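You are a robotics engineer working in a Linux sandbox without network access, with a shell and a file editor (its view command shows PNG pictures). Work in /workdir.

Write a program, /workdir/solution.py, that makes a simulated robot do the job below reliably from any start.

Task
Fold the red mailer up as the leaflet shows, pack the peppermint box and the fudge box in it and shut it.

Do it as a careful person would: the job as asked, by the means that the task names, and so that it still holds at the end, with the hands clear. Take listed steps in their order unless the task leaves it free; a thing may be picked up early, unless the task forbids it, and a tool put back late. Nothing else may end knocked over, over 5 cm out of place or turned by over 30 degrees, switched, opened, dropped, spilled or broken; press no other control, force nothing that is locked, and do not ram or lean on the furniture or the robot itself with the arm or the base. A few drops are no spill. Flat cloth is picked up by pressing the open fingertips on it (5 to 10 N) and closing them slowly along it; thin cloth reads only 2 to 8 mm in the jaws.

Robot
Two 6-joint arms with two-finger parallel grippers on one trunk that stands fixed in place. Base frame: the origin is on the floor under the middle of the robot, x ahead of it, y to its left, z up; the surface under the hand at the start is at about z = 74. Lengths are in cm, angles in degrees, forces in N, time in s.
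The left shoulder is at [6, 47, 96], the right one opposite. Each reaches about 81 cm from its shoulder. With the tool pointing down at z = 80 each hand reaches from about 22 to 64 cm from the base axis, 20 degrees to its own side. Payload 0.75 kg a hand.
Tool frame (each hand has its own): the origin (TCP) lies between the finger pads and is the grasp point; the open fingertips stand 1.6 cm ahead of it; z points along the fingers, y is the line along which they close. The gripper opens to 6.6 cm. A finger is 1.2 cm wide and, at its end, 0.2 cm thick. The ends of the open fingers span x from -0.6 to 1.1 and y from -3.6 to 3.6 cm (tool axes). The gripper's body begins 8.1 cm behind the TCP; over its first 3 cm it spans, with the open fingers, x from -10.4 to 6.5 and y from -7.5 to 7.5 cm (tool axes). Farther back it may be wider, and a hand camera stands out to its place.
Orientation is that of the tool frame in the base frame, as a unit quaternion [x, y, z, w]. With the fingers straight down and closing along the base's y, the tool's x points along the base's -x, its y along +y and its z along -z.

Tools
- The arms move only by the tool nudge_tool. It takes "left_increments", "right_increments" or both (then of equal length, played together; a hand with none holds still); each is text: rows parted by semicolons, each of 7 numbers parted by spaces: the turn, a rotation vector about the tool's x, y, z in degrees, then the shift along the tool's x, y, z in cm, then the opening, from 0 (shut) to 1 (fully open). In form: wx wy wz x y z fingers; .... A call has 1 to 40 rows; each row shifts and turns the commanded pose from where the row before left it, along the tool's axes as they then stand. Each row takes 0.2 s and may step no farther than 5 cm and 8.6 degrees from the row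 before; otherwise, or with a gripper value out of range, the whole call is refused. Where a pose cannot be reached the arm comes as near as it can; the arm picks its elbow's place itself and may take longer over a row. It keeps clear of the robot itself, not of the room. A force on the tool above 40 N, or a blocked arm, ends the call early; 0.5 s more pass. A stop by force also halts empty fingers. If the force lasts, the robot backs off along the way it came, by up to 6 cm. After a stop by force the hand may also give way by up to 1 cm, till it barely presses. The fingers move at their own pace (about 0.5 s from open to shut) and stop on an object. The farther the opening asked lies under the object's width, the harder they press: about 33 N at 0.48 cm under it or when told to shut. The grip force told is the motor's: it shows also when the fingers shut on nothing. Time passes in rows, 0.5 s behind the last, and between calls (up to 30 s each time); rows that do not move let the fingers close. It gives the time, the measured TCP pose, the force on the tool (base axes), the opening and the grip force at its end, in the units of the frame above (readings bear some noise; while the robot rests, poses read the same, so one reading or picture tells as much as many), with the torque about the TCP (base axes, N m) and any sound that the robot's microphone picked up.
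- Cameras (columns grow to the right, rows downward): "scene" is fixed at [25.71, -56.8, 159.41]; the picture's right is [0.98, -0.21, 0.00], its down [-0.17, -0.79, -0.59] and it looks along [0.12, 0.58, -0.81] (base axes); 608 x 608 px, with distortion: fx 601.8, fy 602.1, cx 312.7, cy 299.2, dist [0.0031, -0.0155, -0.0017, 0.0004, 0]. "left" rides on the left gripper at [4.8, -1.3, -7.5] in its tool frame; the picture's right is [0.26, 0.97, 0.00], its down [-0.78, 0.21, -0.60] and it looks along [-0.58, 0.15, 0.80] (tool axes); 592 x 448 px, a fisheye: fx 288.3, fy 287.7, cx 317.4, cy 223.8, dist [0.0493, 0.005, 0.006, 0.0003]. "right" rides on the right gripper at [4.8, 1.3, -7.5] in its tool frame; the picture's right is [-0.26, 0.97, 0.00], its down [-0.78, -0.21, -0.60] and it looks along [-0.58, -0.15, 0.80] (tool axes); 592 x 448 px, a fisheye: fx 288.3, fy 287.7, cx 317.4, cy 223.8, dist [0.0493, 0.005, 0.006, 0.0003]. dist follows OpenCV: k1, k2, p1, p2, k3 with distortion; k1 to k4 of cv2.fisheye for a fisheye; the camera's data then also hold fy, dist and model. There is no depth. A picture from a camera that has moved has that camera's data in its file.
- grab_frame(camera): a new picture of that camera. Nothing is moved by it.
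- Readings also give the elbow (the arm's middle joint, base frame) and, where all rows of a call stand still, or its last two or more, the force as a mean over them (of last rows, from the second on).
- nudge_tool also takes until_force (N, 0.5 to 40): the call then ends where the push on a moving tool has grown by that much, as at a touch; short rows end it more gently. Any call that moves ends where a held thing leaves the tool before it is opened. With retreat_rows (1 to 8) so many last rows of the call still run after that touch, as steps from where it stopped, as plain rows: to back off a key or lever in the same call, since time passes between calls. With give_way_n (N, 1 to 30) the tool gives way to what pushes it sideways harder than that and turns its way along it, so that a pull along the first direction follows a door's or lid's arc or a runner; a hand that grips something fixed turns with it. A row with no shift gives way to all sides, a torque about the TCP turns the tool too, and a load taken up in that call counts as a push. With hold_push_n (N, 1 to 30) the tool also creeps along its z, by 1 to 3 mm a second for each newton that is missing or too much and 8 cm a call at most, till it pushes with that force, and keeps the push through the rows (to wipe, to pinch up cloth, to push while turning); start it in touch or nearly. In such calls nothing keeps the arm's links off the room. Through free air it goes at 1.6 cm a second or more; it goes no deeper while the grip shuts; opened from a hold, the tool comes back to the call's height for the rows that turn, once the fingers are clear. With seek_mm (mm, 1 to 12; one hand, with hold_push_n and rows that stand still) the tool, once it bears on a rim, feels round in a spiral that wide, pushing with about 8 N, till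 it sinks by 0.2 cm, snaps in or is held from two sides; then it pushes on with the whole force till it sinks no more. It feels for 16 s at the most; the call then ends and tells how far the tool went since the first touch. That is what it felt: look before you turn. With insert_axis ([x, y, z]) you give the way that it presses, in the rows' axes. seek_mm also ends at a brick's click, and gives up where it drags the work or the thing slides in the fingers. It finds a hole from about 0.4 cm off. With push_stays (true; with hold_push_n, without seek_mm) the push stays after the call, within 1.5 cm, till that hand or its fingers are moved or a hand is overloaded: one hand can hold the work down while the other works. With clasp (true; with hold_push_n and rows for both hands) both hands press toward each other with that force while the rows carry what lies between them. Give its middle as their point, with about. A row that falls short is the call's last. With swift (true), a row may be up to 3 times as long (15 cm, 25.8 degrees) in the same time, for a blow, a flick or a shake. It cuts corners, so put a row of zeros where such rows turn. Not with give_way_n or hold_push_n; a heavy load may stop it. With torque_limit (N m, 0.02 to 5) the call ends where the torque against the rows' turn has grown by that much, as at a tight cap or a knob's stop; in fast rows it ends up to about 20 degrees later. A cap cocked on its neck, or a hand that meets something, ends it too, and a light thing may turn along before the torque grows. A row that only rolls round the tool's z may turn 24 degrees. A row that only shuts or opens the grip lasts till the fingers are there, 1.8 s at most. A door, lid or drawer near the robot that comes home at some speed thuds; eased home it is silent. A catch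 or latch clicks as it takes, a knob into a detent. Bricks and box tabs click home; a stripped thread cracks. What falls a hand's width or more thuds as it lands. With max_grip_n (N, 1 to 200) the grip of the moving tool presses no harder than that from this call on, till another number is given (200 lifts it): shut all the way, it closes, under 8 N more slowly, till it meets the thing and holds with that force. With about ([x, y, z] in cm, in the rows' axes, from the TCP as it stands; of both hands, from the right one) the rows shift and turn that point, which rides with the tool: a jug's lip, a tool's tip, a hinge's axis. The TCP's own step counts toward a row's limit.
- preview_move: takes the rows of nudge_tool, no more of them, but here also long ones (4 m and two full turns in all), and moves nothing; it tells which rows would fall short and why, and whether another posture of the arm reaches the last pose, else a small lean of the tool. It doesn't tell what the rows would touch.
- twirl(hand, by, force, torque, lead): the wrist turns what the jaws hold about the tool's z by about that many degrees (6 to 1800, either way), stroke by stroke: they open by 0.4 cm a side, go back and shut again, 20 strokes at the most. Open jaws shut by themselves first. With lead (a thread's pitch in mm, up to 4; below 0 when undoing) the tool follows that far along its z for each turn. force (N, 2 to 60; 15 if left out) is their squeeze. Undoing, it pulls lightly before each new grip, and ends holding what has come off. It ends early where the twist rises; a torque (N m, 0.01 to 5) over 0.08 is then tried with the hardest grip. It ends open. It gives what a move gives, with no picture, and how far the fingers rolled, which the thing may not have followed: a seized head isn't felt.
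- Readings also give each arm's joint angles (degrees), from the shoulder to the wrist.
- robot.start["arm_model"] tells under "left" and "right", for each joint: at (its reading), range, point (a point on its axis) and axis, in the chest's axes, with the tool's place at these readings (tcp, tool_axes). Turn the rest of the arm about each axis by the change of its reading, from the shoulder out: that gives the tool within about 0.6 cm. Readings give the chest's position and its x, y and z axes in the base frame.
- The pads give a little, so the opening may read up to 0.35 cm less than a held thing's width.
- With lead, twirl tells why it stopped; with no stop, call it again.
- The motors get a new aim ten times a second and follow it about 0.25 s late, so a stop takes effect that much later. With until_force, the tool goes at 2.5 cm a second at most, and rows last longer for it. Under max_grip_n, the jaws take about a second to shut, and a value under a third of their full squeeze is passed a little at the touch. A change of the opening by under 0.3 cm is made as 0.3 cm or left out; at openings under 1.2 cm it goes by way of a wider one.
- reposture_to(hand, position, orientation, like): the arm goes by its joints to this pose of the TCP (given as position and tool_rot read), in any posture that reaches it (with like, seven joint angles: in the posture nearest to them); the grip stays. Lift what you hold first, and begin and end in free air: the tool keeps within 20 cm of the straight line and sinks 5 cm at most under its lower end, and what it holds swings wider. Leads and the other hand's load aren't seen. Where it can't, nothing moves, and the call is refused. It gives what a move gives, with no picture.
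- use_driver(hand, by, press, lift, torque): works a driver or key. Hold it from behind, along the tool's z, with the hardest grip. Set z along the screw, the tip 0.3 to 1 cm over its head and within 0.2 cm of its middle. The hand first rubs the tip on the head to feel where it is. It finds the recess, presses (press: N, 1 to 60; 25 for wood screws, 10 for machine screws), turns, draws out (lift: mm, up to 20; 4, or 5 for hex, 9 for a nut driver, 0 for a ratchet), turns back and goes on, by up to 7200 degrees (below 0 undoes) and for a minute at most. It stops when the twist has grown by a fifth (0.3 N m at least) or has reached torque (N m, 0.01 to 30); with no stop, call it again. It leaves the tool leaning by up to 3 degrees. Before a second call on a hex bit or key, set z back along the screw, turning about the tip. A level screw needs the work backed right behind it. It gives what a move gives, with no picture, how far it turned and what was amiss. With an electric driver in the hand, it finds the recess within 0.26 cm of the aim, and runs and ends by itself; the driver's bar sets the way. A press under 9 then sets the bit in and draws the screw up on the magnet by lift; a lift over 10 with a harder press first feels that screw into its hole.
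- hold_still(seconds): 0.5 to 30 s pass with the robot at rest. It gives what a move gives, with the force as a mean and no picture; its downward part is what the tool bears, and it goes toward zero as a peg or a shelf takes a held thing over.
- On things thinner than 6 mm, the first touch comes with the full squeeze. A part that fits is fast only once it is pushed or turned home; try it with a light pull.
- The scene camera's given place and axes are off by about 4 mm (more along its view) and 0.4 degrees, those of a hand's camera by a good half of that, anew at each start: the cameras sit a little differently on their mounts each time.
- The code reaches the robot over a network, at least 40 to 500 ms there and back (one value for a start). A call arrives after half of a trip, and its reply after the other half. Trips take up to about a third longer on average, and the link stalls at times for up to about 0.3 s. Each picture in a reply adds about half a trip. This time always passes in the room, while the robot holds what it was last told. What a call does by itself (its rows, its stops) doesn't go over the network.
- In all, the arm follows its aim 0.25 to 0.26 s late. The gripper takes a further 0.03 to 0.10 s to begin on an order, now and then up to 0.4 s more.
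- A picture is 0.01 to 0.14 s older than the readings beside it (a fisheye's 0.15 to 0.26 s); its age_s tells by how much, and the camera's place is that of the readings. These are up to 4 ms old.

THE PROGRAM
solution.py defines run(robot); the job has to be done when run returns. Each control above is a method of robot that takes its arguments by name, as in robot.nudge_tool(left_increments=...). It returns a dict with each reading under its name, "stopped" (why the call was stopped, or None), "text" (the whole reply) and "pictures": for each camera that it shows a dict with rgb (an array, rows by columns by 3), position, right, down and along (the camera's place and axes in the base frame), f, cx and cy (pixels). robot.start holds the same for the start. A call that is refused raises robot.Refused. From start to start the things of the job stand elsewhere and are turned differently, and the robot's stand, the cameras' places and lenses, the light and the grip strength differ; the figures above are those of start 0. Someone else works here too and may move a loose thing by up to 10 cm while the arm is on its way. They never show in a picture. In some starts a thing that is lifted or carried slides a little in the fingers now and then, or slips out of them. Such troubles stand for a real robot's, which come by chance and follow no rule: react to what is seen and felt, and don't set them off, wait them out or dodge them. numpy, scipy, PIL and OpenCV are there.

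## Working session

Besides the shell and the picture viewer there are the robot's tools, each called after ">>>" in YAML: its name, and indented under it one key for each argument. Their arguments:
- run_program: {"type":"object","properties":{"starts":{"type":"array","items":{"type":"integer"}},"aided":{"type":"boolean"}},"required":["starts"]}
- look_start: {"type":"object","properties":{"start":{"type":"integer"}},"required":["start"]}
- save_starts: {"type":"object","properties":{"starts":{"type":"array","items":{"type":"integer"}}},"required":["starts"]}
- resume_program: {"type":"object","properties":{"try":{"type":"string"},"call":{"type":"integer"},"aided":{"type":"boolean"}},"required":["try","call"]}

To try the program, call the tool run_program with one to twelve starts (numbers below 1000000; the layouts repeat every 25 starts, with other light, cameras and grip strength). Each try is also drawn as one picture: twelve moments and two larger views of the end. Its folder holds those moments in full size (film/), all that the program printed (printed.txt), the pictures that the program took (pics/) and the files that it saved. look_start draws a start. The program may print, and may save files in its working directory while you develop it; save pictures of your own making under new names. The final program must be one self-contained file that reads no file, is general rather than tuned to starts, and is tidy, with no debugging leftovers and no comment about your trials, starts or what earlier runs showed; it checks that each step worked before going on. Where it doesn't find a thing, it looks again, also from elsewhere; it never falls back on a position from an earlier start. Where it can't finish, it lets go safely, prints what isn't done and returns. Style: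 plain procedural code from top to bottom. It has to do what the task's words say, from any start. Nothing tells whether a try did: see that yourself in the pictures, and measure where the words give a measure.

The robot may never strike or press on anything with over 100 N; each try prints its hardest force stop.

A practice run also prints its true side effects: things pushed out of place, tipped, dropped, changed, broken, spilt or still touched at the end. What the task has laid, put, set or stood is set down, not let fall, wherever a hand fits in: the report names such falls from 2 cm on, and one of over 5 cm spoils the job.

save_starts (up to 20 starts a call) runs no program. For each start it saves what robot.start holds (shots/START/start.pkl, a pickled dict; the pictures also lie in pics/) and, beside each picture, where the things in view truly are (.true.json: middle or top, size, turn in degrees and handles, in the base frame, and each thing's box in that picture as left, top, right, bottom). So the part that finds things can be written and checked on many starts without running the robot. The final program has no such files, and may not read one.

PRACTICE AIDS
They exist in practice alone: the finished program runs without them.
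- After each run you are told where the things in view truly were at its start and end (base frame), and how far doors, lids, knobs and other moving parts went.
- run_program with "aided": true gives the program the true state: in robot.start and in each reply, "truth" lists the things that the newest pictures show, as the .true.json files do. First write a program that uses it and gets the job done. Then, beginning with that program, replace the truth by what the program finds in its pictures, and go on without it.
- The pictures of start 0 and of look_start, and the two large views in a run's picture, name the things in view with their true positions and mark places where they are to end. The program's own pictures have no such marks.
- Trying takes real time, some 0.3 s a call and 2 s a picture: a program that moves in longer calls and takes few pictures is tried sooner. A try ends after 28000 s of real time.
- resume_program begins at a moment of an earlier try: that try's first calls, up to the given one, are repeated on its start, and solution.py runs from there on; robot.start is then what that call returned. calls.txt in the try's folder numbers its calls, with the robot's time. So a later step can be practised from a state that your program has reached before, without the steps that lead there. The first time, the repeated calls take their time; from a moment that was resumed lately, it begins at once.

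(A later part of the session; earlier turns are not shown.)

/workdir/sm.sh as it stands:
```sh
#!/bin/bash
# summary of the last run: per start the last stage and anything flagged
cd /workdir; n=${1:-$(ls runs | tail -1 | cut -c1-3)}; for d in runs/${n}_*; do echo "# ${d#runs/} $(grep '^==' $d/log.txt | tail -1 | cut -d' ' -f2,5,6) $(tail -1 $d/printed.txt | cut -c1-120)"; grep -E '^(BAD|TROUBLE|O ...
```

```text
Hindered: the left arm cannot take the posture needed.

start 6: the program ran to its end; ended at 1260 s after 584 calls; force stops 0; side effects: none; picture: runs/071_start6/film.png
truly, at the start (base frame, cm): red mailer middle [36.2, 6.0, 74.1], turned -99.0 degrees; peppermint box middle [55.4, 28.0, 74.8], turned 163.0 degrees; red mailer inside top [36.6, 6.0, 74.3], turned -99.0 degrees; fudge box middle [46.2, -30.6, 74.9], turned 29.0 degrees; red mailer front wall middle [27.5, 7.5, 74.1], turned to 0.0 degrees (shut 90.0, open 0.0); red mailer left front ear middle [29.6, 19.3, 74.1], turned to -0.0 degrees (shut 90.0, open 0.0); red mailer left outer wall middle [38.3, 18.9, 74.1], turned to -0.0 degrees (shut 90.0, open 0.0); red mailer left wall top middle [38.9, 22.3, 74.1], turned to 0.0 degrees (shut 90.0, open 0.0); red mailer left back ear middle [46.7, 16.4, 74.1], turned to 0.0 degrees (shut 90.0, open 0.0); red mailer back wall middle [44.9, 4.6, 74.1], turned to -0.0 degrees (shut 90.0, open 0.0); red mailer left inner wall middle [39.5, 25.7, 74.1], turned to 0.0 degrees (shut 90.0, open 0.0); red mailer right inner wall middle [32.9, -13.6, 74.1], turned to 0.0 degrees (shut 90.0, open 0.0); red mailer right wall top middle [33.5, -10.2, 74.1], turned to 0.0 degrees (shut 90.0, open 0.0); red mailer right front ear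 middle [25.6, -4.4, 74.1], turned to -0.0 degrees (shut 90.0, open 0.0); red mailer right outer wall middle [34.0, -6.8, 74.1], turned to -0.0 degrees (shut 90.0, open 0.0); red mailer right back ear middle [42.7, -7.2, 74.1], turned to 0.0 degrees (shut 90.0, open 0.0)
truly, at the end (base frame, cm): red mailer right wall top middle [37.5, -9.8, 80.5], turned to 85.9 degrees (shut 90.0, open 0.0); red mailer left wall top middle [37.3, 9.2, 80.5], turned to 88.8 degrees (shut 90.0, open 0.0); red mailer right outer wall middle [37.5, -10.1, 77.3], turned to 89.6 degrees (shut 90.0, open 0.0); red mailer left outer wall middle [37.3, 9.6, 77.3], turned to 89.6 degrees (shut 90.0, open 0.0); red mailer right inner wall middle [37.5, -9.4, 77.4], turned to 93.4 degrees (shut 90.0, open 0.0); red mailer left inner wall middle [37.3, 8.8, 77.4], turned to 90.5 degrees (shut 90.0, open 0.0); red mailer right lid wing middle [37.6, -8.6, 77.9], turned to 100.6 degrees (shut 90.0, open 0.0); red mailer left lid wing middle [37.4, 7.9, 78.0], turned to 103.1 degrees (shut 90.0, open 0.0); red mailer lid middle [37.4, -0.3, 80.2], turned to 91.5 degrees (shut 90.0, open 0.0); red mailer front wall middle [31.7, -0.4, 77.3], turned to 89.4 degrees (shut 90.0, open 0.0); red mailer tuck flap middle [32.0, -0.4, 77.2], turned to 88.1 degrees (shut 90.0, open 0.0)
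truly, parts that move: red mailer front wall turns from 90 (shut) to 0 (open) degrees: 0 at the start, 0 to 146.2 on the way, 89.4 at the end; red mailer left front ear turns from 90 (shut) to 0 (open) degrees: -0 at the start, -22.8 to 172 on the way, 89.5 at the end; red mailer left outer wall turns from 90 (shut) to 0 (open) degrees: -0 at the start, -0 to 90.6 on the way, 89.6 at the end; red mailer left wall top turns from 90 (shut) to 0 (open) degrees: 0 at the start, 0 to 99 on the way, 88.8 at the end; red mailer left back ear turns from 90 (shut) to 0 (open) degrees: 0 at the start, 0 to 172 on the way, 89.5 at the end; red mailer back wall turns from 90 (shut) to 0 (open) degrees: -0 at the start, -0.1 to 91.2 on the way, 90.9 at the end; red mailer left inner wall turns from 90 (shut) to 0 (open) degrees: 0 at the start, 0 to 109.9 on the way, 90.5 at the end; red mailer right inner wall turns from 90 (shut) to 0 (open) degrees: 0 at the start, 0 to 109.1 on the way, 93.4 at the end

start 7: the program ran to its end; ended at 1336 s after 645 calls; force stops 0; side effects: none; picture: runs/071_start7/film.png
truly, at the start (base frame, cm): red mailer middle [35.3, -4.2, 74.1], turned -81.0 degrees; peppermint box middle [45.3, 26.8, 74.8], turned -57.0 degrees; red mailer inside top [35.7, -4.2, 74.3], turned -81.0 degrees; fudge box middle [53.4, -30.3, 74.9], turned 10.0 degrees; red mailer right wall top middle [38.0, -20.5, 74.1], turned to 0.0 degrees (shut 90.0, open 0.0); red mailer right inner wall middle [38.6, -23.9, 74.1], turned to 0.0 degrees (shut 90.0, open 0.0); red mailer right outer wall middle [37.4, -17.1, 74.1], turned to -0.0 degrees (shut 90.0, open 0.0); red mailer right front ear middle [28.7, -17.5, 74.1], turned to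 -0.0 degrees (shut 90.0, open 0.0); red mailer right back ear middle [45.8, -14.7, 74.1], turned to 0.0 degrees (shut 90.0, open 0.0); red mailer left front ear middle [24.8, 6.2, 74.1], turned to -0.0 degrees (shut 90.0, open 0.0); red mailer left wall top middle [32.6, 12.0, 74.1], turned to 0.0 degrees (shut 90.0, open 0.0); red mailer left outer wall middle [33.2, 8.6, 74.1], turned to -0.0 degrees (shut 90.0, open 0.0); red mailer left inner wall middle [32.0, 15.4, 74.1], turned to 0.0 degrees (shut 90.0, open 0.0); red mailer front wall middle [26.6, -5.7, 74.1], turned to 0.0 degrees (shut 90.0, open 0.0); red mailer left back ear middle [41.9, 9.0, 74.1], turned to 0.0 degrees (shut 90.0, open 0.0); red mailer back wall middle [44.0, -2.8, 74.1], turned to -0.0 degrees (shut 90.0, open 0.0)
truly, at the end (base frame, cm): red mailer middle [40.5, -1.3, 74.1], turned -99.0 degrees; peppermint box middle [42.7, -1.6, 75.1], turned -99.0 degrees; red mailer inside top [40.9, -1.4, 74.3], turned -99.0 degrees; fudge box middle [42.3, -1.8, 76.9], turned 81.0 degrees; red mailer right lid wing middle [41.7, -9.9, 85.6], turned to 100.3 degrees (shut 90.0, open 0.0); red mailer right wall top middle [39.0, -10.8, 80.5], turned to 81.7 degrees (shut 90.0, open 0.0); red mailer right front ear middle [35.9, -10.3, 77.2], turned to 89.5 degrees (shut 90.0, open 0.0); red mailer right outer wall middle [38.9, -11.1, 77.3], turned to 89.6 degrees (shut 90.0, open 0.0); red mailer right inner wall middle [39.1, -10.4, 77.5], turned to 97.6 degrees (shut 90.0, open 0.0); red mailer left wall top middle [41.9, 8.1, 80.5], turned to 86.8 degrees (shut 90.0, open 0.0); red mailer left lid wing middle [44.3, 6.3, 85.6], turned to 103.1 degrees (shut 90.0, open 0.0); red mailer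 left outer wall middle [42.0, 8.4, 77.3], turned to 89.6 degrees (shut 90.0, open 0.0); red mailer left inner wall middle [41.9, 7.7, 77.4], turned to 92.5 degrees (shut 90.0, open 0.0); red mailer tuck flap middle [41.7, -1.5, 91.7], turned to 73.9 degrees (shut 90.0, open 0.0); red mailer lid middle [45.2, -2.1, 85.9], turned to 7.8 degrees (shut 90.0, open 0.0); red mailer front wall middle [34.9, -0.5, 77.3], turned to 89.8 degrees (shut 90.0, open 0.0)
truly, parts that move: red mailer right wall top turns from 90 (shut) to 0 (open) degrees: 0 at the start, 0 to 93.4 on the way, 81.7 at the end; red mailer right inner wall turns from 90 (shut) to 0 (open) degrees: 0 at the start, 0 to 108.6 on the way, 97.6 at the end; red mailer right outer wall turns from 90 (shut) to 0 (open) degrees: -0 at the start, -0 to 90.6 on the way, 89.6 at the end; red mailer right front ear turns from 90 (shut) to 0 (open) degrees: -0 at the start, -20.2 to 172 on the way, 89.5 at the end; red mailer right back ear turns from 90 (shut) to 0 (open) degrees: 0 at the start, -0.1 to 172 on the way, 89.5 at the end; red mailer left front ear turns from 90 (shut) to 0 (open) degrees: -0 at the start, -20.2 to 172 on the way, 89.5 at the end; red mailer left wall top turns from 90 (shut) to 0 (open) degrees: 0 at the start, 0 to 98.9 on the way, 86.8 at the end; red mailer left outer wall turns from 90 (shut) to 0 (open) degrees: -0 at the start, -0 to 90.5 on the way, 89.6 at the end
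Hindered: a place is out of reach of the left hand.
Hindered: a place is out of reach of the left hand.
Hindered: a place is out of reach of the left hand.
Hindered: a place is out of reach of the left hand.
Hindered: a place is out of reach of the left hand.

start 8: the program crashed; ended at 1094 s after 510 calls; force stops 0; side effects: post box flap is still touched; picture: runs/071_start8/film.png
truly, at the start (base frame, cm): red mailer middle [33.4, -6.8, 74.1], turned -93.0 degrees; peppermint box middle [28.7, 28.8, 74.8], turned -50.0 degrees; red mailer inside top [33.8, -6.8, 74.3], turned -93.0 degrees; fudge box middle [24.2, -44.9, 74.9], turned -22.0 degrees; red mailer left outer wall middle [34.1, 6.2, 74.1], turned to -0.0 degrees (shut 90.0, open 0.0); red mailer left wall top middle [34.3, 9.7, 74.1], turned to 0.0 degrees (shut 90.0, open 0.0); red mailer left inner wall middle [34.5, 13.1, 74.1], turned to 0.0 degrees (shut 90.0, open 0.0); red mailer left back ear middle [42.7, 4.7, 74.1], turned to 0.0 degrees (shut 90.0, open 0.0); red mailer left front ear middle [25.4, 5.7, 74.1], turned to -0.0 degrees (shut 90.0, open 0.0); red mailer back wall middle [42.2, -7.3, 74.1], turned to -0.0 degrees (shut 90.0, open 0.0); red mailer front wall middle [24.6, -6.3, 74.1], turned to 0.0 degrees (shut 90.0, open 0.0); red mailer left lid wing middle [51.5, 3.2, 74.1], turned to 0.0 degrees (shut 90.0, open 0.0); red mailer right wall top middle [32.4, -23.2, 74.1], turned to 0.0 degrees (shut 90.0, open 0.0); red mailer right inner wall middle [32.2, -26.6, 74.1], turned to 0.0 degrees (shut 90.0, open 0.0); red mailer right outer wall middle [32.6, -19.7, 74.1], turned to -0.0 degrees (shut 90.0, open 0.0); red mailer right back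 ear middle [41.4, -19.2, 74.1], turned to 0.0 degrees (shut 90.0, open 0.0)
truly, at the end (base frame, cm): red mailer middle [38.4, 1.1, 75.6], turned -91.0 degrees; peppermint box middle [41.6, 1.4, 75.8], turned 89.0 degrees; red mailer inside top [38.8, 1.1, 75.6], turned -91.0 degrees; fudge box middle [28.5, -44.5, 74.9], turned -1.0 degrees; red mailer lid middle [47.3, 0.9, 85.4], turned to -2.2 degrees (shut 90.0, open 0.0); red mailer back wall middle [44.7, 1.0, 77.2], turned to 88.7 degrees (shut 90.0, open 0.0); red mailer right wall top middle [39.8, -8.4, 81.7], turned to 85.6 degrees (shut 90.0, open 0.0); red mailer front wall middle [33.7, 1.2, 80.0], turned to 89.2 degrees (shut 90.0, open 0.0); red mailer right inner wall middle [39.0, -8.0, 78.7], turned to 93.8 degrees (shut 90.0, open 0.0); red mailer right outer wall middle [38.9, -8.7, 78.6], turned to 89.6 degrees (shut 90.0, open 0.0); red mailer right front ear middle [35.8, -8.3, 79.3], turned to 89.5 degrees (shut 90.0, open 0.0); red mailer right lid wing middle [47.0, -10.1, 85.5], turned to 0.1 degrees (shut 90.0, open 0.0); red mailer left wall top middle [40.2, 10.6, 81.7], turned to 84.4 degrees (shut 90.0, open 0.0); red mailer left inner wall middle [39.4, 10.2, 78.7], turned to 94.9 degrees (shut 90.0, open 0.0); red mailer tuck flap middle [49.9, 0.8, 93.3], turned to 0.0 degrees (shut 90.0, open 0.0); red mailer left back ear middle [42.5, 10.5, 77.7], turned to 89.5 degrees (shut 90.0, open 0.0)
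truly, parts that move: red mailer left outer wall turns from 90 (shut) to 0 (open) degrees: -0 at the start, -0 to 90.7 on the way, 89.6 at the end; red mailer left wall top turns from 90 (shut) to 0 (open) degrees: 0 at the start, 0 to 98.9 on the way, 84.4 at the end; red mailer left inner wall turns from 90 (shut) to 0 (open) degrees: 0 at the start, 0 to 109.7 on the way, 94.9 at the end; red mailer left back ear turns from 90 (shut) to 0 (open) degrees: 0 at the start, -0.1 to 172 on the way, 89.5 at the end; red mailer left front ear turns from 90 (shut) to 0 (open) degrees: -0 at the start, -13.2 to 172 on the way, 89.5 at the end; red mailer back wall turns from 90 (shut) to 0 (open) degrees: -0 at the start, -0.1 to 89.4 on the way, 88.7 at the end; red mailer front wall turns from 90 (shut) to 0 (open) degrees: 0 at the start, 0 to 142.7 on the way, 89.2 at the end; red mailer left lid wing turns from 90 (shut) to 0 (open) degrees: 0 at the start, 0 to 0.2 on the way, 0.1 at the end
Traceback (most recent call last):
  File "solution.py", line 1746, in run
    try: step(*args)
         ~~~~^^^^^^^
  File "solution.py", line 1052, in pack
    hand = pick_up(name)
  File "solution.py", line 942, in pick_up
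    move(hand, from_base(A([*place[:2], 10]) + 2.5 * R[:, 0] * [1, 1, 0], R, 1), step=3.5)
    ~~~~^^^^^^^^^^^^^^^^^^^^^^^^^^^^^^^^^^^^^^^^^^^^^^^^^^^^^^^^^^^^^^^^^^^^^^^^^^^^^^^^^^
  File "solution.py", line 232, in move
    return move_together({hand: list(path)}, **options)
  File "solution.py", line 228, in move_together
    return send(rows, **({} if squeeze is None else {'max_grip_n': squeeze}))
  File "solution.py", line 195, in send
    note_call(reply, rows)
    ~~~~~~~~~^^^^^^^^^^^^^
  File "solution.py", line 1795, in note_call
    print(S['robot'].n,'%.0f'%reply['clock'],{h[0]:len(r) for h,r in rows.items()},*[np.round((joints_for(h,*S['arm'][h]['sent'])-read_joints(h))/RAD,1) for h in HANDS],odd or '',file=f)
                                                                                               ~~~~~~~~~~^^^^^^^^^^^^^^^^^^^^^^^^
  File "solution.py", line 91, in joints_for
    raise Trouble('a place is out of reach of the %s hand' % hand)
<run_path>.Trouble: a place is out of reach of the left hand

During handling of the above exception, another exception occurred:

Traceback (most recent call last):
  File "solution.py", line 1748, in run
    note('TROUBLE',name,e); state('at trouble'); let_go(); return
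                            ~~~~~^^^^^^^^^^^^^^
  File "solution.py", line 1720, in state
    p=where(h)[0]; e=p-aimed(h)[0]; f=S['axes'].T@A(S['reading'][h+'_wrist_force'])
      ~~~~~^^^
  File "solution.py", line 147, in where
    return stance_of(hand, read_joints(hand))
                           ~~~~~~~~~~~^^^^^^
  File "solution.py", line 116, in read_joints
    return joints_for(hand, *read_pose(hand))
  File "solution.py", line 91, in joints_for
    raise Trouble('a place is out of reach of the %s hand' % hand)
<run_path>.Trouble: a place is out of reach of the left hand

start 24: the program ran to its end; ended at 1318 s after 622 calls; force stops 0; side effects: none; picture: runs/071_start24/film.png
truly, at the start (base frame, cm): red mailer middle [34.5, -5.9, 74.1], turned -66.0 degrees; peppermint box middle [28.9, 25.2, 74.8], turned 26.0 degrees; red mailer inside top [34.9, -5.8, 74.3], turned -66.0 degrees; fudge box middle [39.6, -42.0, 74.9], turned -126.0 degrees; red mailer left back ear middle [37.5, 8.6, 74.1], turned to 0.0 degrees (shut 90.0, open 0.0); red mailer left outer wall middle [29.2, 5.9, 74.1], turned to -0.0 degrees (shut 90.0, open 0.0); red mailer left wall top middle [27.8, 9.1, 74.1], turned to 0.0 degrees (shut 90.0, open 0.0); red mailer right inner wall middle [42.7, -24.1, 74.1], turned to 0.0 degrees (shut 90.0, open 0.0); red mailer left inner wall middle [26.4, 12.2, 74.1], turned to 0.0 degrees (shut 90.0, open 0.0); red mailer back wall middle [42.6, -2.3, 74.1], turned to -0.0 degrees (shut 90.0, open 0.0); red mailer left lid wing middle [46.0, 11.3, 74.1], turned to 0.0 degrees (shut 90.0, open 0.0); red mailer right wall top middle [41.3, -21.0, 74.1], turned to 0.0 degrees (shut 90.0, open 0.0); red mailer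 left front ear middle [21.7, 1.5, 74.1], turned to -0.0 degrees (shut 90.0, open 0.0); red mailer right front ear middle [31.5, -20.4, 74.1], turned to -0.0 degrees (shut 90.0, open 0.0); red mailer right outer wall middle [39.9, -17.8, 74.1], turned to -0.0 degrees (shut 90.0, open 0.0); red mailer lid middle [50.5, 1.2, 74.1], turned to -0.0 degrees (shut 90.0, open 0.0)
truly, at the end (base frame, cm): red mailer right wall top middle [39.2, -10.7, 80.5], turned to 85.5 degrees (shut 90.0, open 0.0); red mailer right outer wall middle [39.2, -11.0, 77.3], turned to 89.6 degrees (shut 90.0, open 0.0); red mailer left wall top middle [40.2, 8.3, 80.5], turned to 87.4 degrees (shut 90.0, open 0.0); red mailer right inner wall middle [39.2, -10.3, 77.4], turned to 93.9 degrees (shut 90.0, open 0.0); red mailer right lid wing middle [39.4, -9.5, 77.9], turned to 100.1 degrees (shut 90.0, open 0.0); red mailer left outer wall middle [40.2, 8.7, 77.3], turned to 89.6 degrees (shut 90.0, open 0.0); red mailer left inner wall middle [40.2, 8.0, 77.4], turned to 92.0 degrees (shut 90.0, open 0.0); red mailer left lid wing middle [40.2, 7.0, 78.0], turned to 103.2 degrees (shut 90.0, open 0.0); red mailer lid middle [39.8, -1.2, 80.2], turned to 91.4 degrees (shut 90.0, open 0.0); red mailer front wall middle [34.0, -0.9, 77.3], turned to 89.4 degrees (shut 90.0, open 0.0); red mailer tuck flap middle [34.3, -0.9, 77.2], turned to 88.1 degrees (shut 90.0, open 0.0); red mailer back wall middle [45.3, -1.5, 77.3], turned to 91.0 degrees (shut 90.0, open 0.0)
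truly, parts that move: red mailer left back ear turns from 90 (shut) to 0 (open) degrees: 0 at the start, 0 to 172 on the way, 89.5 at the end; red mailer left outer wall turns from 90 (shut) to 0 (open) degrees: -0 at the start, -0 to 90.6 on the way, 89.6 at the end; red mailer left wall top turns from 90 (shut) to 0 (open) degrees: 0 at the start, 0 to 98.9 on the way, 87.4 at the end; red mailer right inner wall turns from 90 (shut) to 0 (open) degrees: 0 at the start, 0 to 109.9 on the way, 93.9 at the end; red mailer left inner wall turns from 90 (shut) to 0 (open) degrees: 0 at the start, 0 to 109.3 on the way, 92 at the end; red mailer back wall turns from 90 (shut) to 0 (open) degrees: -0 at the start, -0 to 91 on the way, 91 at the end; red mailer left lid wing turns from 90 (shut) to 0 (open) degrees: 0 at the start, 0 to 172 on the way, 103.2 at the end; red mailer right wall top turns from 90 (shut) to 0 (open) degrees: 0 at the start, -0.1 to 89.8 on the way, 85.5 at the end

start 30: the program ran to its end; ended at 1300 s after 606 calls; force stops 0; side effects: none; picture: runs/071_start30/film.png
truly, at the start (base frame, cm): red mailer middle [32.1, -2.2, 74.1], turned -60.0 degrees; peppermint box middle [39.0, 27.7, 74.8], turned 39.0 degrees; red mailer inside top [32.4, -2.0, 74.3], turned -60.0 degrees; fudge box middle [33.1, -41.6, 74.9], turned -71.0 degrees; red mailer left back ear middle [33.7, 12.5, 74.1], turned to 0.0 degrees (shut 90.0, open 0.0); red mailer right wall top middle [40.2, -16.6, 74.1], turned to 0.0 degrees (shut 90.0, open 0.0); red mailer right inner wall middle [41.9, -19.6, 74.1], turned to 0.0 degrees (shut 90.0, open 0.0); red mailer right outer wall middle [38.5, -13.5, 74.1], turned to -0.0 degrees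 (shut 90.0, open 0.0); red mailer right front ear middle [30.4, -16.9, 74.1], turned to -0.0 degrees (shut 90.0, open 0.0); red mailer left outer wall middle [25.7, 9.1, 74.1], turned to -0.0 degrees (shut 90.0, open 0.0); red mailer left wall top middle [24.0, 12.1, 74.1], turned to 0.0 degrees (shut 90.0, open 0.0); red mailer left lid wing middle [41.9, 16.0, 74.1], turned to 0.0 degrees (shut 90.0, open 0.0); red mailer back wall middle [39.7, 2.1, 74.1], turned to -0.0 degrees (shut 90.0, open 0.0); red mailer left inner wall middle [22.3, 15.1, 74.1], turned to 0.0 degrees (shut 90.0, open 0.0); red mailer right back ear middle [45.5, -8.4, 74.1], turned to 0.0 degrees (shut 90.0, open 0.0); red mailer lid middle [47.3, 6.4, 74.1], turned to -0.0 degrees (shut 90.0, open 0.0)
truly, at the end (base frame, cm): red mailer right wall top middle [38.7, -10.5, 80.5], turned to 80.7 degrees (shut 90.0, open 0.0); red mailer right outer wall middle [38.7, -10.9, 77.3], turned to 89.6 degrees (shut 90.0, open 0.0); red mailer left wall top middle [39.0, 8.5, 80.5], turned to 89.6 degrees (shut 90.0, open 0.0); red mailer right inner wall middle [38.7, -10.2, 77.5], turned to 98.6 degrees (shut 90.0, open 0.0); red mailer left outer wall middle [39.0, 8.8, 77.3], turned to 89.6 degrees (shut 90.0, open 0.0); red mailer left inner wall middle [39.0, 8.1, 77.4], turned to 89.8 degrees (shut 90.0, open 0.0); red mailer left lid wing middle [39.1, 7.1, 78.0], turned to 103.2 degrees (shut 90.0, open 0.0); red mailer lid middle [38.9, -1.0, 80.2], turned to 91.5 degrees (shut 90.0, open 0.0); red mailer front wall middle [33.1, -0.9, 77.3], turned to 89.5 degrees (shut 90.0, open 0.0); red mailer tuck flap middle [33.5, -0.9, 77.2], turned to 88.1 degrees (shut 90.0, open 0.0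); red mailer back wall middle [44.4, -1.1, 77.3], turned to 90.9 degrees (shut 90.0, open 0.0)
truly, parts that move: red mailer left back ear turns from 90 (shut) to 0 (open) degrees: 0 at the start, -0.1 to 172 on the way, 89.5 at the end; red mailer right wall top turns from 90 (shut) to 0 (open) degrees: 0 at the start, 0 to 86.5 on the way, 80.7 at the end; red mailer right inner wall turns from 90 (shut) to 0 (open) degrees: 0 at the start, 0 to 109.6 on the way, 98.6 at the end; red mailer right outer wall turns from 90 (shut) to 0 (open) degrees: -0 at the start, -0 to 90.6 on the way, 89.6 at the end; red mailer right front ear turns from 90 (shut) to 0 (open) degrees: -0 at the start, -15.7 to 172 on the way, 89.5 at the end; red mailer left outer wall turns from 90 (shut) to 0 (open) degrees: -0 at the start, -0 to 90.5 on the way, 89.6 at the end; red mailer left wall top turns from 90 (shut) to 0 (open) degrees: 0 at the start, 0 to 98.9 on the way, 89.6 at the end; red mailer left lid wing turns from 90 (shut) to 0 (open) degrees: 0 at the start, 0 to 172 on the way, 103.2 at the end

start 35: the program ran to its end; ended at 1198 s after 591 calls; force stops 0; side effects: none; picture: runs/071_start35/film.png
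truly, at the start (base frame, cm): red mailer middle [32.6, -1.6, 74.1], turned -98.0 degrees; peppermint box middle [40.9, 43.0, 74.8], turned -106.0 degrees; red mailer inside top [33.0, -1.7, 74.3], turned -98.0 degrees; fudge box middle [30.5, -36.5, 74.9], turned 171.0 degrees; red mailer left front ear middle [25.7, 11.5, 74.1], turned to -0.0 degrees (shut 90.0, open 0.0); red mailer right front ear middle [22.4, -12.3, 74.1], turned to -0.0 degrees (shut 90.0, open 0.0); red mailer right outer wall middle [30.8, -14.5, 74.1], turned to -0.0 degrees (shut 90.0, open 0.0); red mailer left outer wall middle [34.4, 11.3, 74.1], turned to -0.0 degrees (shut 90.0, open 0.0); red mailer left wall top middle [34.9, 14.7, 74.1], turned to 0.0 degrees (shut 90.0, open 0.0); red mailer right wall top middle [30.4, -17.9, 74.1], turned to 0.0 degrees (shut 90.0, open 0.0); red mailer front wall middle [23.9, -0.4, 74.1], turned to 0.0 degrees (shut 90.0, open 0.0); red mailer left inner wall middle [35.3, 18.1, 74.1], turned to 0.0 degrees (shut 90.0, open 0.0); red mailer right inner wall middle [29.9, -21.3, 74.1], turned to 0.0 degrees (shut 90.0, open 0.0); red mailer right back ear middle [39.6, -14.7, 74.1], turned to 0.0 degrees (shut 90.0, open 0.0); red mailer left back ear middle [42.8, 9.1, 74.1], turned to 0.0 degrees (shut 90.0, open 0.0); red mailer back wall middle [41.4, -2.8, 74.1], turned to -0.0 degrees (shut 90.0, open 0.0)
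truly, at the end (base frame, cm): red mailer right wall top middle [37.6, -10.0, 80.5], turned to 84.2 degrees (shut 90.0, open 0.0); red mailer left wall top middle [37.5, 9.0, 80.5], turned to 86.7 degrees (shut 90.0, open 0.0); red mailer right outer wall middle [37.6, -10.4, 77.3], turned to 89.6 degrees (shut 90.0, open 0.0); red mailer left outer wall middle [37.5, 9.3, 77.3], turned to 89.6 degrees (shut 90.0, open 0.0); red mailer right inner wall middle [37.6, -9.6, 77.4], turned to 95.1 degrees (shut 90.0, open 0.0); red mailer left inner wall middle [37.5, 8.6, 77.4], turned to 92.6 degrees (shut 90.0, open 0.0); red mailer right lid wing middle [37.7, -8.8, 77.9], turned to 100.3 degrees (shut 90.0, open 0.0); red mailer left lid wing middle [37.7, 7.7, 78.0], turned to 103.2 degrees (shut 90.0, open 0.0); red mailer lid middle [37.6, -0.5, 80.2], turned to 91.5 degrees (shut 90.0, open 0.0); red mailer front wall middle [31.9, -0.5, 77.3], turned to 89.5 degrees (shut 90.0, open 0.0); red mailer tuck flap middle [32.2, -0.5, 77.2], turned to 88.1 degrees (shut 90.0, open 0.0); red mailer back wall middle [43.1, -0.5, 77.3], turned to 90.9 degrees (shut 90.0, open 0.0)
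truly, parts that move: red mailer left front ear turns from 90 (shut) to 0 (open) degrees: -0 at the start, -19.4 to 172 on the way, 89.5 at the end; red mailer right front ear turns from 90 (shut) to 0 (open) degrees: -0 at the start, -19.4 to 172 on the way, 89.5 at the end; red mailer right outer wall turns from 90 (shut) to 0 (open) degrees: -0 at the start, -0 to 90.7 on the way, 89.6 at the end; red mailer left outer wall turns from 90 (shut) to 0 (open) degrees: -0 at the start, -0 to 90.5 on the way, 89.6 at the end; red mailer left wall top turns from 90 (shut) to 0 (open) degrees: 0 at the start, 0 to 99.1 on the way, 86.7 at the end; red mailer right wall top turns from 90 (shut) to 0 (open) degrees: 0 at the start, 0 to 95.4 on the way, 84.2 at the end; red mailer front wall turns from 90 (shut) to 0 (open) degrees: 0 at the start, 0 to 144.8 on the way, 89.5 at the end; red mailer left inner wall turns from 90 (shut) to 0 (open) degrees: 0 at the start, 0 to 109.5 on the way, 92.6 at the end

start 37: the program ran to its end; ended at 1185 s after 591 calls; force stops 0; side effects: none; picture: runs/071_start37/film.png
truly, at the start (base frame, cm): red mailer middle [30.1, -2.6, 74.1], turned -99.0 degrees; peppermint box middle [48.9, 26.4, 74.8], turned 149.0 degrees; red mailer inside top [30.5, -2.7, 74.3], turned -99.0 degrees; fudge box middle [39.5, -31.3, 74.9], turned 167.0 degrees; red mailer left wall top middle [32.8, 13.7, 74.1], turned to 0.0 degrees (shut 90.0, open 0.0); red mailer left outer wall middle [32.2, 10.2, 74.1], turned to -0.0 degrees (shut 90.0, open 0.0); red mailer left inner wall middle [33.3, 17.0, 74.1], turned to 0.0 degrees (shut 90.0, open 0.0); red mailer left back ear middle [40.6, 7.8, 74.1], turned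 to 0.0 degrees (shut 90.0, open 0.0); red mailer left front ear middle [23.5, 10.6, 74.1], turned to -0.0 degrees (shut 90.0, open 0.0); red mailer right outer wall middle [27.9, -15.4, 74.1], turned to -0.0 degrees (shut 90.0, open 0.0); red mailer right back ear middle [36.7, -15.9, 74.1], turned to 0.0 degrees (shut 90.0, open 0.0); red mailer right wall top middle [27.4, -18.9, 74.1], turned to 0.0 degrees (shut 90.0, open 0.0); red mailer right inner wall middle [26.8, -22.3, 74.1], turned to 0.0 degrees (shut 90.0, open 0.0); red mailer back wall middle [38.8, -4.0, 74.1], turned to -0.0 degrees (shut 90.0, open 0.0); red mailer left lid wing middle [49.1, 5.4, 74.1], turned to 0.0 degrees (shut 90.0, open 0.0); red mailer right front ear middle [19.6, -13.0, 74.1], turned to -0.0 degrees (shut 90.0, open 0.0)
truly, at the end (base frame, cm): red mailer right wall top middle [38.8, -10.6, 80.5], turned to 85.8 degrees (shut 90.0, open 0.0); red mailer left wall top middle [38.9, 8.4, 80.5], turned to 86.4 degrees (shut 90.0, open 0.0); red mailer right outer wall middle [38.8, -11.0, 77.3], turned to 89.6 degrees (shut 90.0, open 0.0); red mailer right inner wall middle [38.8, -10.3, 77.4], turned to 93.5 degrees (shut 90.0, open 0.0); red mailer right lid wing middle [38.9, -9.4, 77.9], turned to 99.5 degrees (shut 90.0, open 0.0); red mailer left outer wall middle [38.9, 8.7, 77.3], turned to 89.6 degrees (shut 90.0, open 0.0); red mailer left inner wall middle [38.9, 8.0, 77.4], turned to 92.9 degrees (shut 90.0, open 0.0); red mailer left lid wing middle [39.0, 7.0, 78.0], turned to 103.1 degrees (shut 90.0, open 0.0); red mailer lid middle [38.9, -1.1, 80.2], turned to 91.5 degrees (shut 90.0, open 0.0); red mailer front wall middle [33.2, -1.1, 77.3], turned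 to 89.5 degrees (shut 90.0, open 0.0); red mailer tuck flap middle [33.5, -1.1, 77.2], turned to 88.1 degrees (shut 90.0, open 0.0); red mailer back wall middle [44.4, -1.1, 77.3], turned to 90.9 degrees (shut 90.0, open 0.0)
truly, parts that move: red mailer left wall top turns from 90 (shut) to 0 (open) degrees: 0 at the start, 0 to 99 on the way, 86.4 at the end; red mailer left outer wall turns from 90 (shut) to 0 (open) degrees: -0 at the start, -0.1 to 90.5 on the way, 89.6 at the end; red mailer left inner wall turns from 90 (shut) to 0 (open) degrees: 0 at the start, 0 to 109.4 on the way, 92.9 at the end; red mailer left back ear turns from 90 (shut) to 0 (open) degrees: 0 at the start, -0.1 to 172 on the way, 89.5 at the end; red mailer left front ear turns from 90 (shut) to 0 (open) degrees: -0 at the start, -23.1 to 172 on the way, 89.5 at the end; red mailer right outer wall turns from 90 (shut) to 0 (open) degrees: -0 at the start, -0 to 90.6 on the way, 89.6 at the end; red mailer right back ear turns from 90 (shut) to 0 (open) degrees: 0 at the start, -0.1 to 172 on the way, 89.5 at the end; red mailer right wall top turns from 90 (shut) to 0 (open) degrees: 0 at the start, 0 to 96.9 on the way, 85.8 at the end

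start 43: the program ran to its end; ended at 1227 s after 593 calls; force stops 0; side effects: none; picture: runs/071_start43/film.png
truly, at the start (base frame, cm): red mailer middle [26.7, 2.4, 74.1], turned -66.0 degrees; peppermint box middle [47.8, 40.5, 74.8], turned 7.0 degrees; red mailer inside top [27.1, 2.6, 74.3], turned -66.0 degrees; fudge box middle [52.3, -30.0, 74.9], turned 149.0 degrees; red mailer left lid wing middle [38.3, 19.6, 74.1], turned to 0.0 degrees (shut 90.0, open 0.0); red mailer left back ear middle [29.8, 16.9, 74.1], turned to 0.0 degrees (shut 90.0, open 0.0); red mailer lid middle [42.7, 9.5, 74.1], turned to -0.0 degrees (shut 90.0, open 0.0); red mailer back wall middle [34.8, 6.0, 74.1], turned to -0.0 degrees (shut 90.0, open 0.0); red mailer tuck flap middle [50.3, 12.8, 74.1], turned to -0.0 degrees (shut 90.0, open 0.0); red mailer right outer wall middle [32.0, -9.5, 74.1], turned to -0.0 degrees (shut 90.0, open 0.0); red mailer left outer wall middle [21.5, 14.3, 74.1], turned to -0.0 degrees (shut 90.0, open 0.0); red mailer right front ear middle [23.7, -12.1, 74.1], turned to -0.0 degrees (shut 90.0, open 0.0); red mailer left wall top middle [20.1, 17.5, 74.1], turned to 0.0 degrees (shut 90.0, open 0.0); red mailer right wall top middle [33.4, -12.7, 74.1], turned to 0.0 degrees (shut 90.0, open 0.0); red mailer left inner wall middle [18.7, 20.6, 74.1], turned to 0.0 degrees (shut 90.0, open 0.0); red mailer right inner wall middle [34.8, -15.8, 74.1], turned to 0.0 degrees (shut 90.0, open 0.0)
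truly, at the end (base frame, cm): red mailer left wall top middle [39.9, 9.6, 80.5], turned to 87.0 degrees (shut 90.0, open 0.0); red mailer right wall top middle [39.3, -9.4, 80.5], turned to 84.1 degrees (shut 90.0, open 0.0); red mailer left outer wall middle [39.9, 9.9, 77.3], turned to 89.6 degrees (shut 90.0, open 0.0); red mailer right outer wall middle [39.3, -9.8, 77.3], turned to 89.6 degrees (shut 90.0, open 0.0); red mailer left inner wall middle [39.9, 9.2, 77.4], turned to 92.3 degrees (shut 90.0, open 0.0); red mailer right inner wall middle [39.4, -9.1, 77.4], turned to 95.2 degrees (shut 90.0, open 0.0); red mailer left lid wing middle [40.0, 8.2, 78.0], turned to 103.1 degrees (shut 90.0, open 0.0); red mailer front wall middle [34.0, 0.3, 77.3], turned to 89.4 degrees (shut 90.0, open 0.0); red mailer tuck flap middle [34.3, 0.2, 77.2], turned to 88.1 degrees (shut 90.0, open 0.0); red mailer lid middle [39.7, 0.1, 80.2], turned to 91.4 degrees (shut 90.0, open 0.0)
truly, parts that move: red mailer left lid wing turns from 90 (shut) to 0 (open) degrees: 0 at the start, 0 to 172 on the way, 103.1 at the end; red mailer left back ear turns from 90 (shut) to 0 (open) degrees: 0 at the start, -0.1 to 172 on the way, 89.5 at the end; red mailer lid turns from 90 (shut) to 0 (open) degrees: -0 at the start, -3.7 to 91.5 on the way, 91.4 at the end; red mailer back wall turns from 90 (shut) to 0 (open) degrees: -0 at the start, -0 to 91 on the way, 91 at the end; red mailer tuck flap turns from 90 (shut) to 0 (open) degrees: -0 at the start, -0.4 to 127.2 on the way, 88.1 at the end; red mailer right outer wall turns from 90 (shut) to 0 (open) degrees: -0 at the start, -0 to 90.6 on the way, 89.6 at the end; red mailer left outer wall turns from 90 (shut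) to 0 (open) degrees: -0 at the start, -0 to 90.6 on the way, 89.6 at the end; red mailer right front ear turns from 90 (shut) to 0 (open) degrees: -0 at the start, -21.5 to 172 on the way, 89.6 at the end

start 46: the program ran to its end; ended at 1246 s after 608 calls; force stops 0; side effects: none; picture: runs/071_start46/film.png
truly, at the start (base frame, cm): red mailer middle [34.5, -4.3, 74.1], turned -108.0 degrees; peppermint box middle [50.7, 25.2, 74.8], turned -5.0 degrees; red mailer inside top [34.9, -4.4, 74.3], turned -108.0 degrees; fudge box middle [41.9, -41.1, 74.9], turned 161.0 degrees; red mailer left front ear middle [30.0, 9.8, 74.1], turned to -0.0 degrees (shut 90.0, open 0.0); red mailer right back ear middle [39.1, -18.4, 74.1], turned to 0.0 degrees (shut 90.0, open 0.0); red mailer front wall middle [26.2, -1.6, 74.1], turned to 0.0 degrees (shut 90.0, open 0.0); red mailer right wall top middle [29.4, -20.0, 74.1], turned to 0.0 degrees (shut 90.0, open 0.0); red mailer right outer wall middle [30.5, -16.7, 74.1], turned to -0.0 degrees (shut 90.0, open 0.0); red mailer right inner wall middle [28.4, -23.3, 74.1], turned to 0.0 degrees (shut 90.0, open 0.0); red mailer left outer wall middle [38.5, 8.0, 74.1], turned to -0.0 degrees (shut 90.0, open 0.0); red mailer left wall top middle [39.6, 11.4, 74.1], turned to 0.0 degrees (shut 90.0, open 0.0); red mailer right lid wing middle [47.7, -20.2, 74.1], turned to 0.0 degrees (shut 90.0, open 0.0); red mailer left inner wall middle [40.7, 14.6, 74.1], turned to 0.0 degrees (shut 90.0, open 0.0); red mailer back wall middle [42.9, -7.1, 74.1], turned to -0.0 degrees (shut 90.0, open 0.0); red mailer right front ear middle [22.6, -13.1, 74.1], turned to -0.0 degrees (shut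 90.0, open 0.0)
truly, at the end (base frame, cm): red mailer right wall top middle [38.3, -9.9, 80.5], turned to 84.8 degrees (shut 90.0, open 0.0); red mailer left wall top middle [38.4, 9.1, 80.5], turned to 85.2 degrees (shut 90.0, open 0.0); red mailer right outer wall middle [38.3, -10.2, 77.3], turned to 89.6 degrees (shut 90.0, open 0.0); red mailer right inner wall middle [38.4, -9.5, 77.4], turned to 94.5 degrees (shut 90.0, open 0.0); red mailer left outer wall middle [38.4, 9.5, 77.3], turned to 89.6 degrees (shut 90.0, open 0.0); red mailer left inner wall middle [38.4, 8.7, 77.4], turned to 94.1 degrees (shut 90.0, open 0.0); red mailer left lid wing middle [38.5, 7.8, 78.0], turned to 103.2 degrees (shut 90.0, open 0.0); red mailer lid middle [38.4, -0.4, 80.2], turned to 91.5 degrees (shut 90.0, open 0.0); red mailer front wall middle [32.7, -0.4, 77.3], turned to 89.5 degrees (shut 90.0, open 0.0); red mailer tuck flap middle [33.0, -0.4, 77.2], turned to 88.1 degrees (shut 90.0, open 0.0); red mailer back wall middle [44.0, -0.4, 77.3], turned to 90.9 degrees (shut 90.0, open 0.0)
truly, parts that move: red mailer left front ear turns from 90 (shut) to 0 (open) degrees: -0 at the start, -19.7 to 172 on the way, 89.5 at the end; red mailer right back ear turns from 90 (shut) to 0 (open) degrees: 0 at the start, -0.1 to 172 on the way, 89.5 at the end; red mailer front wall turns from 90 (shut) to 0 (open) degrees: 0 at the start, 0 to 145 on the way, 89.5 at the end; red mailer right wall top turns from 90 (shut) to 0 (open) degrees: 0 at the start, 0 to 94.2 on the way, 84.8 at the end; red mailer right outer wall turns from 90 (shut) to 0 (open) degrees: -0 at the start, -0 to 90.6 on the way, 89.6 at the end; red mailer right inner wall turns from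 90 (shut) to 0 (open) degrees: 0 at the start, 0 to 109.4 on the way, 94.5 at the end; red mailer left outer wall turns from 90 (shut) to 0 (open) degrees: -0 at the start, -0 to 90.5 on the way, 89.6 at the end; red mailer left wall top turns from 90 (shut) to 0 (open) degrees: 0 at the start, 0 to 98.9 on the way, 85.2 at the end
```

```bash
cd /workdir; ./sm.sh 071 8
```

```text
# 071_start17 shut 564, t=1145 
ODD 346 {'stopped in row 2 (left hand)': 'LEFT'}
ODD 348 {'stopped in row 1 (left hand)': 'LEFT'}
posture [  22.   20.  131.  -18.   26. -174.]
posture [ 22.   6. 128. -12.  42. 179.]
posture [  18.   17.  142.  -41.    3. -154.]
posture [ 18.  -1. 140.  -8.  22. 172.]
posture [ 19.  28. 116.  -5.  48. 171.]
posture [  24.   27.  118.  -15.   46. -175.]
# 071_start19 wings 528, t=1019 Hindered: the left arm cannot take the posture needed.
posture [ -1.  21. 128.  -0.  30. 172.]
posture [ -1.   8. 125.  -0.  46. 172.]
posture [   5.    8.  126.  -13.   45. -173.]
posture [  1.  29. 115.  -2.  50. 175.]
posture [  1.  17. 113.  -2.  64. 174.]
posture [   6.   29.  115.  -12.   50. -172.]
posture [   6.   17.  114.  -10.   63. -175.]
posture [ -4.  -3. 149.  47.   6. 123.]
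# 071_start24 shut 621, t=1312 
RETRY grasp
posture [ 21.  18. 140. -32.  33. 174.]
posture [ 26.  26. 130. -31.  51. 177.]
posture [ 21.  18. 140. -32.  33. 174.]
posture [ 26.  26. 130. -31.  51. 177.]
# 071_start30 shut 605, t=1294 
ODD 285 {'stopped in row 1 (right hand)': 'LEFT'}
ODD 428 {'stopped in row 13 (left hand)': 'LEFT'}
RETRY pack
# 071_start35 shut 590, t=1192 
posture [  19.   16.  142.   18.   22. -175.]
posture [  26.   13.  151. -155.    3.    5.]
posture [  14.   22.  131.   16.   41. -177.]
posture [  12.   31.  119.   15.   60. -178.]
posture [  12.   18.  118.   13.   73. -173.]
posture [  26.   13.  151. -155.    3. -175.]
posture [  19.   16.  141.   18.   22. -176.]
posture [  26.   13.  151. -162.    3.   11.]
# 071_start37 shut 590, t=1179 
posture [ 26.  40.  90.  -0.  48. 177.]
posture [ 26.  30.  88.  -0.  60. 177.]
posture [  30.   40.   91.  -12.   48. -171.]
posture [  30.   30.   89.  -10.   59. -174.]
posture [ 25.  33. 106.   4.  24. 173.]
posture [ 25.  22. 104.   2.  37. 174.]
posture [  30.   22.  105.  -13.   37. -171.]
posture [ 27.  49.  72.  -1.  71. 178.]
# 071_start43 shut 592, t=1221 
posture [  12.   69.   37.   18.  102. -134.]
posture [ 12.  69.  37.  18. 102.  46.]
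posture [  12.   69.   38.   18.  102. -134.]
posture [ 12.  69.  38.  18. 102.  46.]
ODD 285 {'stopped in row 1 (right hand)': 'LEFT'}
ODD 376 {'stopped in row 1 (left hand)': 'LEFT'}
posture [  10.   27.  129. -180.    5. -161.]
posture [   5.   33.  104.   12.   41. -177.]
# 071_start46 shut 607, t=1240 
posture [  22.   43.   84.   13.   51. -173.]
posture [  22.   34.   82.   12.   62. -170.]
posture [  20.   53.   65.   15.   75. -173.]
posture [  20.   45.   63.   15.   85. -171.]
posture [  27.   34.  112.  -44.    5. -113.]
posture [  22.   74.   26.   11.  108. -165.]
posture [  19.   70.   35.   17.  102. -171.]
posture [ 22.  74.  26.  11. 108.  15.]
# 071_start6 shut 583, t=1254 
posture [  21.   28.  126.  119.    4. -120.]
posture [  26.   28.  126. -126.    7.  126.]
posture [ 23.  35. 100.  -1.  45. 181.]
posture [ 23.  25.  97.  -1.  57. 181.]
posture [ 18.  26.  96.   9.  59. 172.]
posture [ 22.  29. 114.   4.  22. 176.]
posture [ 22.  18. 112.   2.  35. 178.]
posture [ 24.  44.  83.  -3.  67. 183.]
# 071_start7 wings 564, t=1189 Hindered: a place is out of reach of the left hand.
posture [ 17.  35. 111.  43.   5. -31.]
posture [  19.   45.   79.    0.   55. -170.]
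posture [  19.   37.   77.    0.   66. -170.]
posture [ 15.  45.  81.  11.  54. 179.]
posture [  15.   36.   78.   10.   65. -178.]
posture [ 16.  38.  98.  14.  30. 176.]
posture [  16.   28.   96.   11.   41. -179.]
posture [  18.   57.   57.    2.   80. -172.]
# 071_start8 setout 436, t=970 <run_path>.Trouble: a place is out of reach of the left hand
posture [  45.    3.  133.  -10.   44. -175.]
posture [ 35.  15. 146.  37.   6. 133.]
posture [  43.   -5.  144.  -14.   25. -173.]
posture [ 40.  25. 122.  -1.  47. 173.]
posture [ 40.  12. 120.  -0.  62. 172.]
posture [  45.   25.  123.  -11.   47. -172.]
posture [  45.   12.  121.   -8.   62. -176.]
posture [  41.   -9.  155.  -57.    4. -133.]
# 071_start9 shut 646, t=1299 
posture [   2.   21.  145.   64.   33. -170.]
posture [ 53.  23. 139. -52.  38. 172.]
posture [   2.   21.  145.   63.   33. -170.]
posture [ 53.  23. 139. -52.  38. 172.]
RETRY right back ear 0
ODD 316 {'stopped in row 1 (right hand)': 'LEFT'}
ODD 417 {'stopped in row 2 (left hand)': 'LEFT'}
RETRY grasp
```

```bash
cd /workdir; sed -i 's/|RETRY|posture)/|RETRY)/' sm.sh; for n in 8; do echo "# $n"; awk '/== setout done/,0' runs/071_start$n/log.txt | grep -v ^posture | sed -E 's/(l|r)(be|fe|o|t|i)=-?[0-9]+ //g' | cut -c1-210 | head -40; done
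```

```text
# 8
== setout done, call 436, t=970 M(-0.6,-1.1,0.1,y-1,t0) |l -11.5,35.0,20.3 e-0.0,-0.0,0.3 f10 |r -11.5,-35.0,20.1 e0.0,0.0,0.1 f9 
sight peppermint box 0.02 [49.01 42.19  1.51]
gripped M(-0.6,-1.1,0.1,y-1,t0) p(9.4,41.5,0.9,y-94,t0) f(-11.0,-44.5,0.9,y-1,t0) F=90 |l 9.4,42.2,0.2 e-0.1,0.0,-0.2 f10 w4.71 
fit 0.84 [39.4 -0.8  0. ] M(-0.5,-0.3,y-1) F=86/90 B=88/89
in hand 0.10 [0.13 0.09 3.14]
over M(-0.5,-0.3,0.1,y-1,t0) p(0.8,-0.5,10.1,y90,t22) f(-10.9,-43.7,0.9,y-1,t0) B=89 F=90 |l 1.4,0.1,9.4 e0.3,0.1,0.1 f19 w4.71 
down M(-0.4,-0.3,0.2,y-1,t0) p(1.6,0.0,2.1,y90,t22) f(-10.9,-43.7,0.9,y-1,t0) B=89 F=90 L=-2 |l 2.3,0.7,1.4 e0.2,0.5,-0.3 f8 w4.71 
opened M(-0.4,-0.3,0.1,y-1,t0) p(1.9,0.0,1.1,y90,t0) f(-10.9,-43.7,0.9,y-1,t0) B=89 F=89 L=-2 |l 2.4,0.7,1.4 e0.2,0.6,-0.4 f5 
fit 0.85 [39.6 -0.5 -0.6] M(-0.6,-0.6,y-0) F=86/89 B=88/nan L=2/-2
packed inf None
RETRY pack
sight peppermint box 0.09 [42.18  0.22  1.58]
RETRY grasp
sight peppermint box 0.06 [42.24  2.15  1.56]
RETRY grasp
TROUBLE pack1 a place is out of reach of the left hand
```

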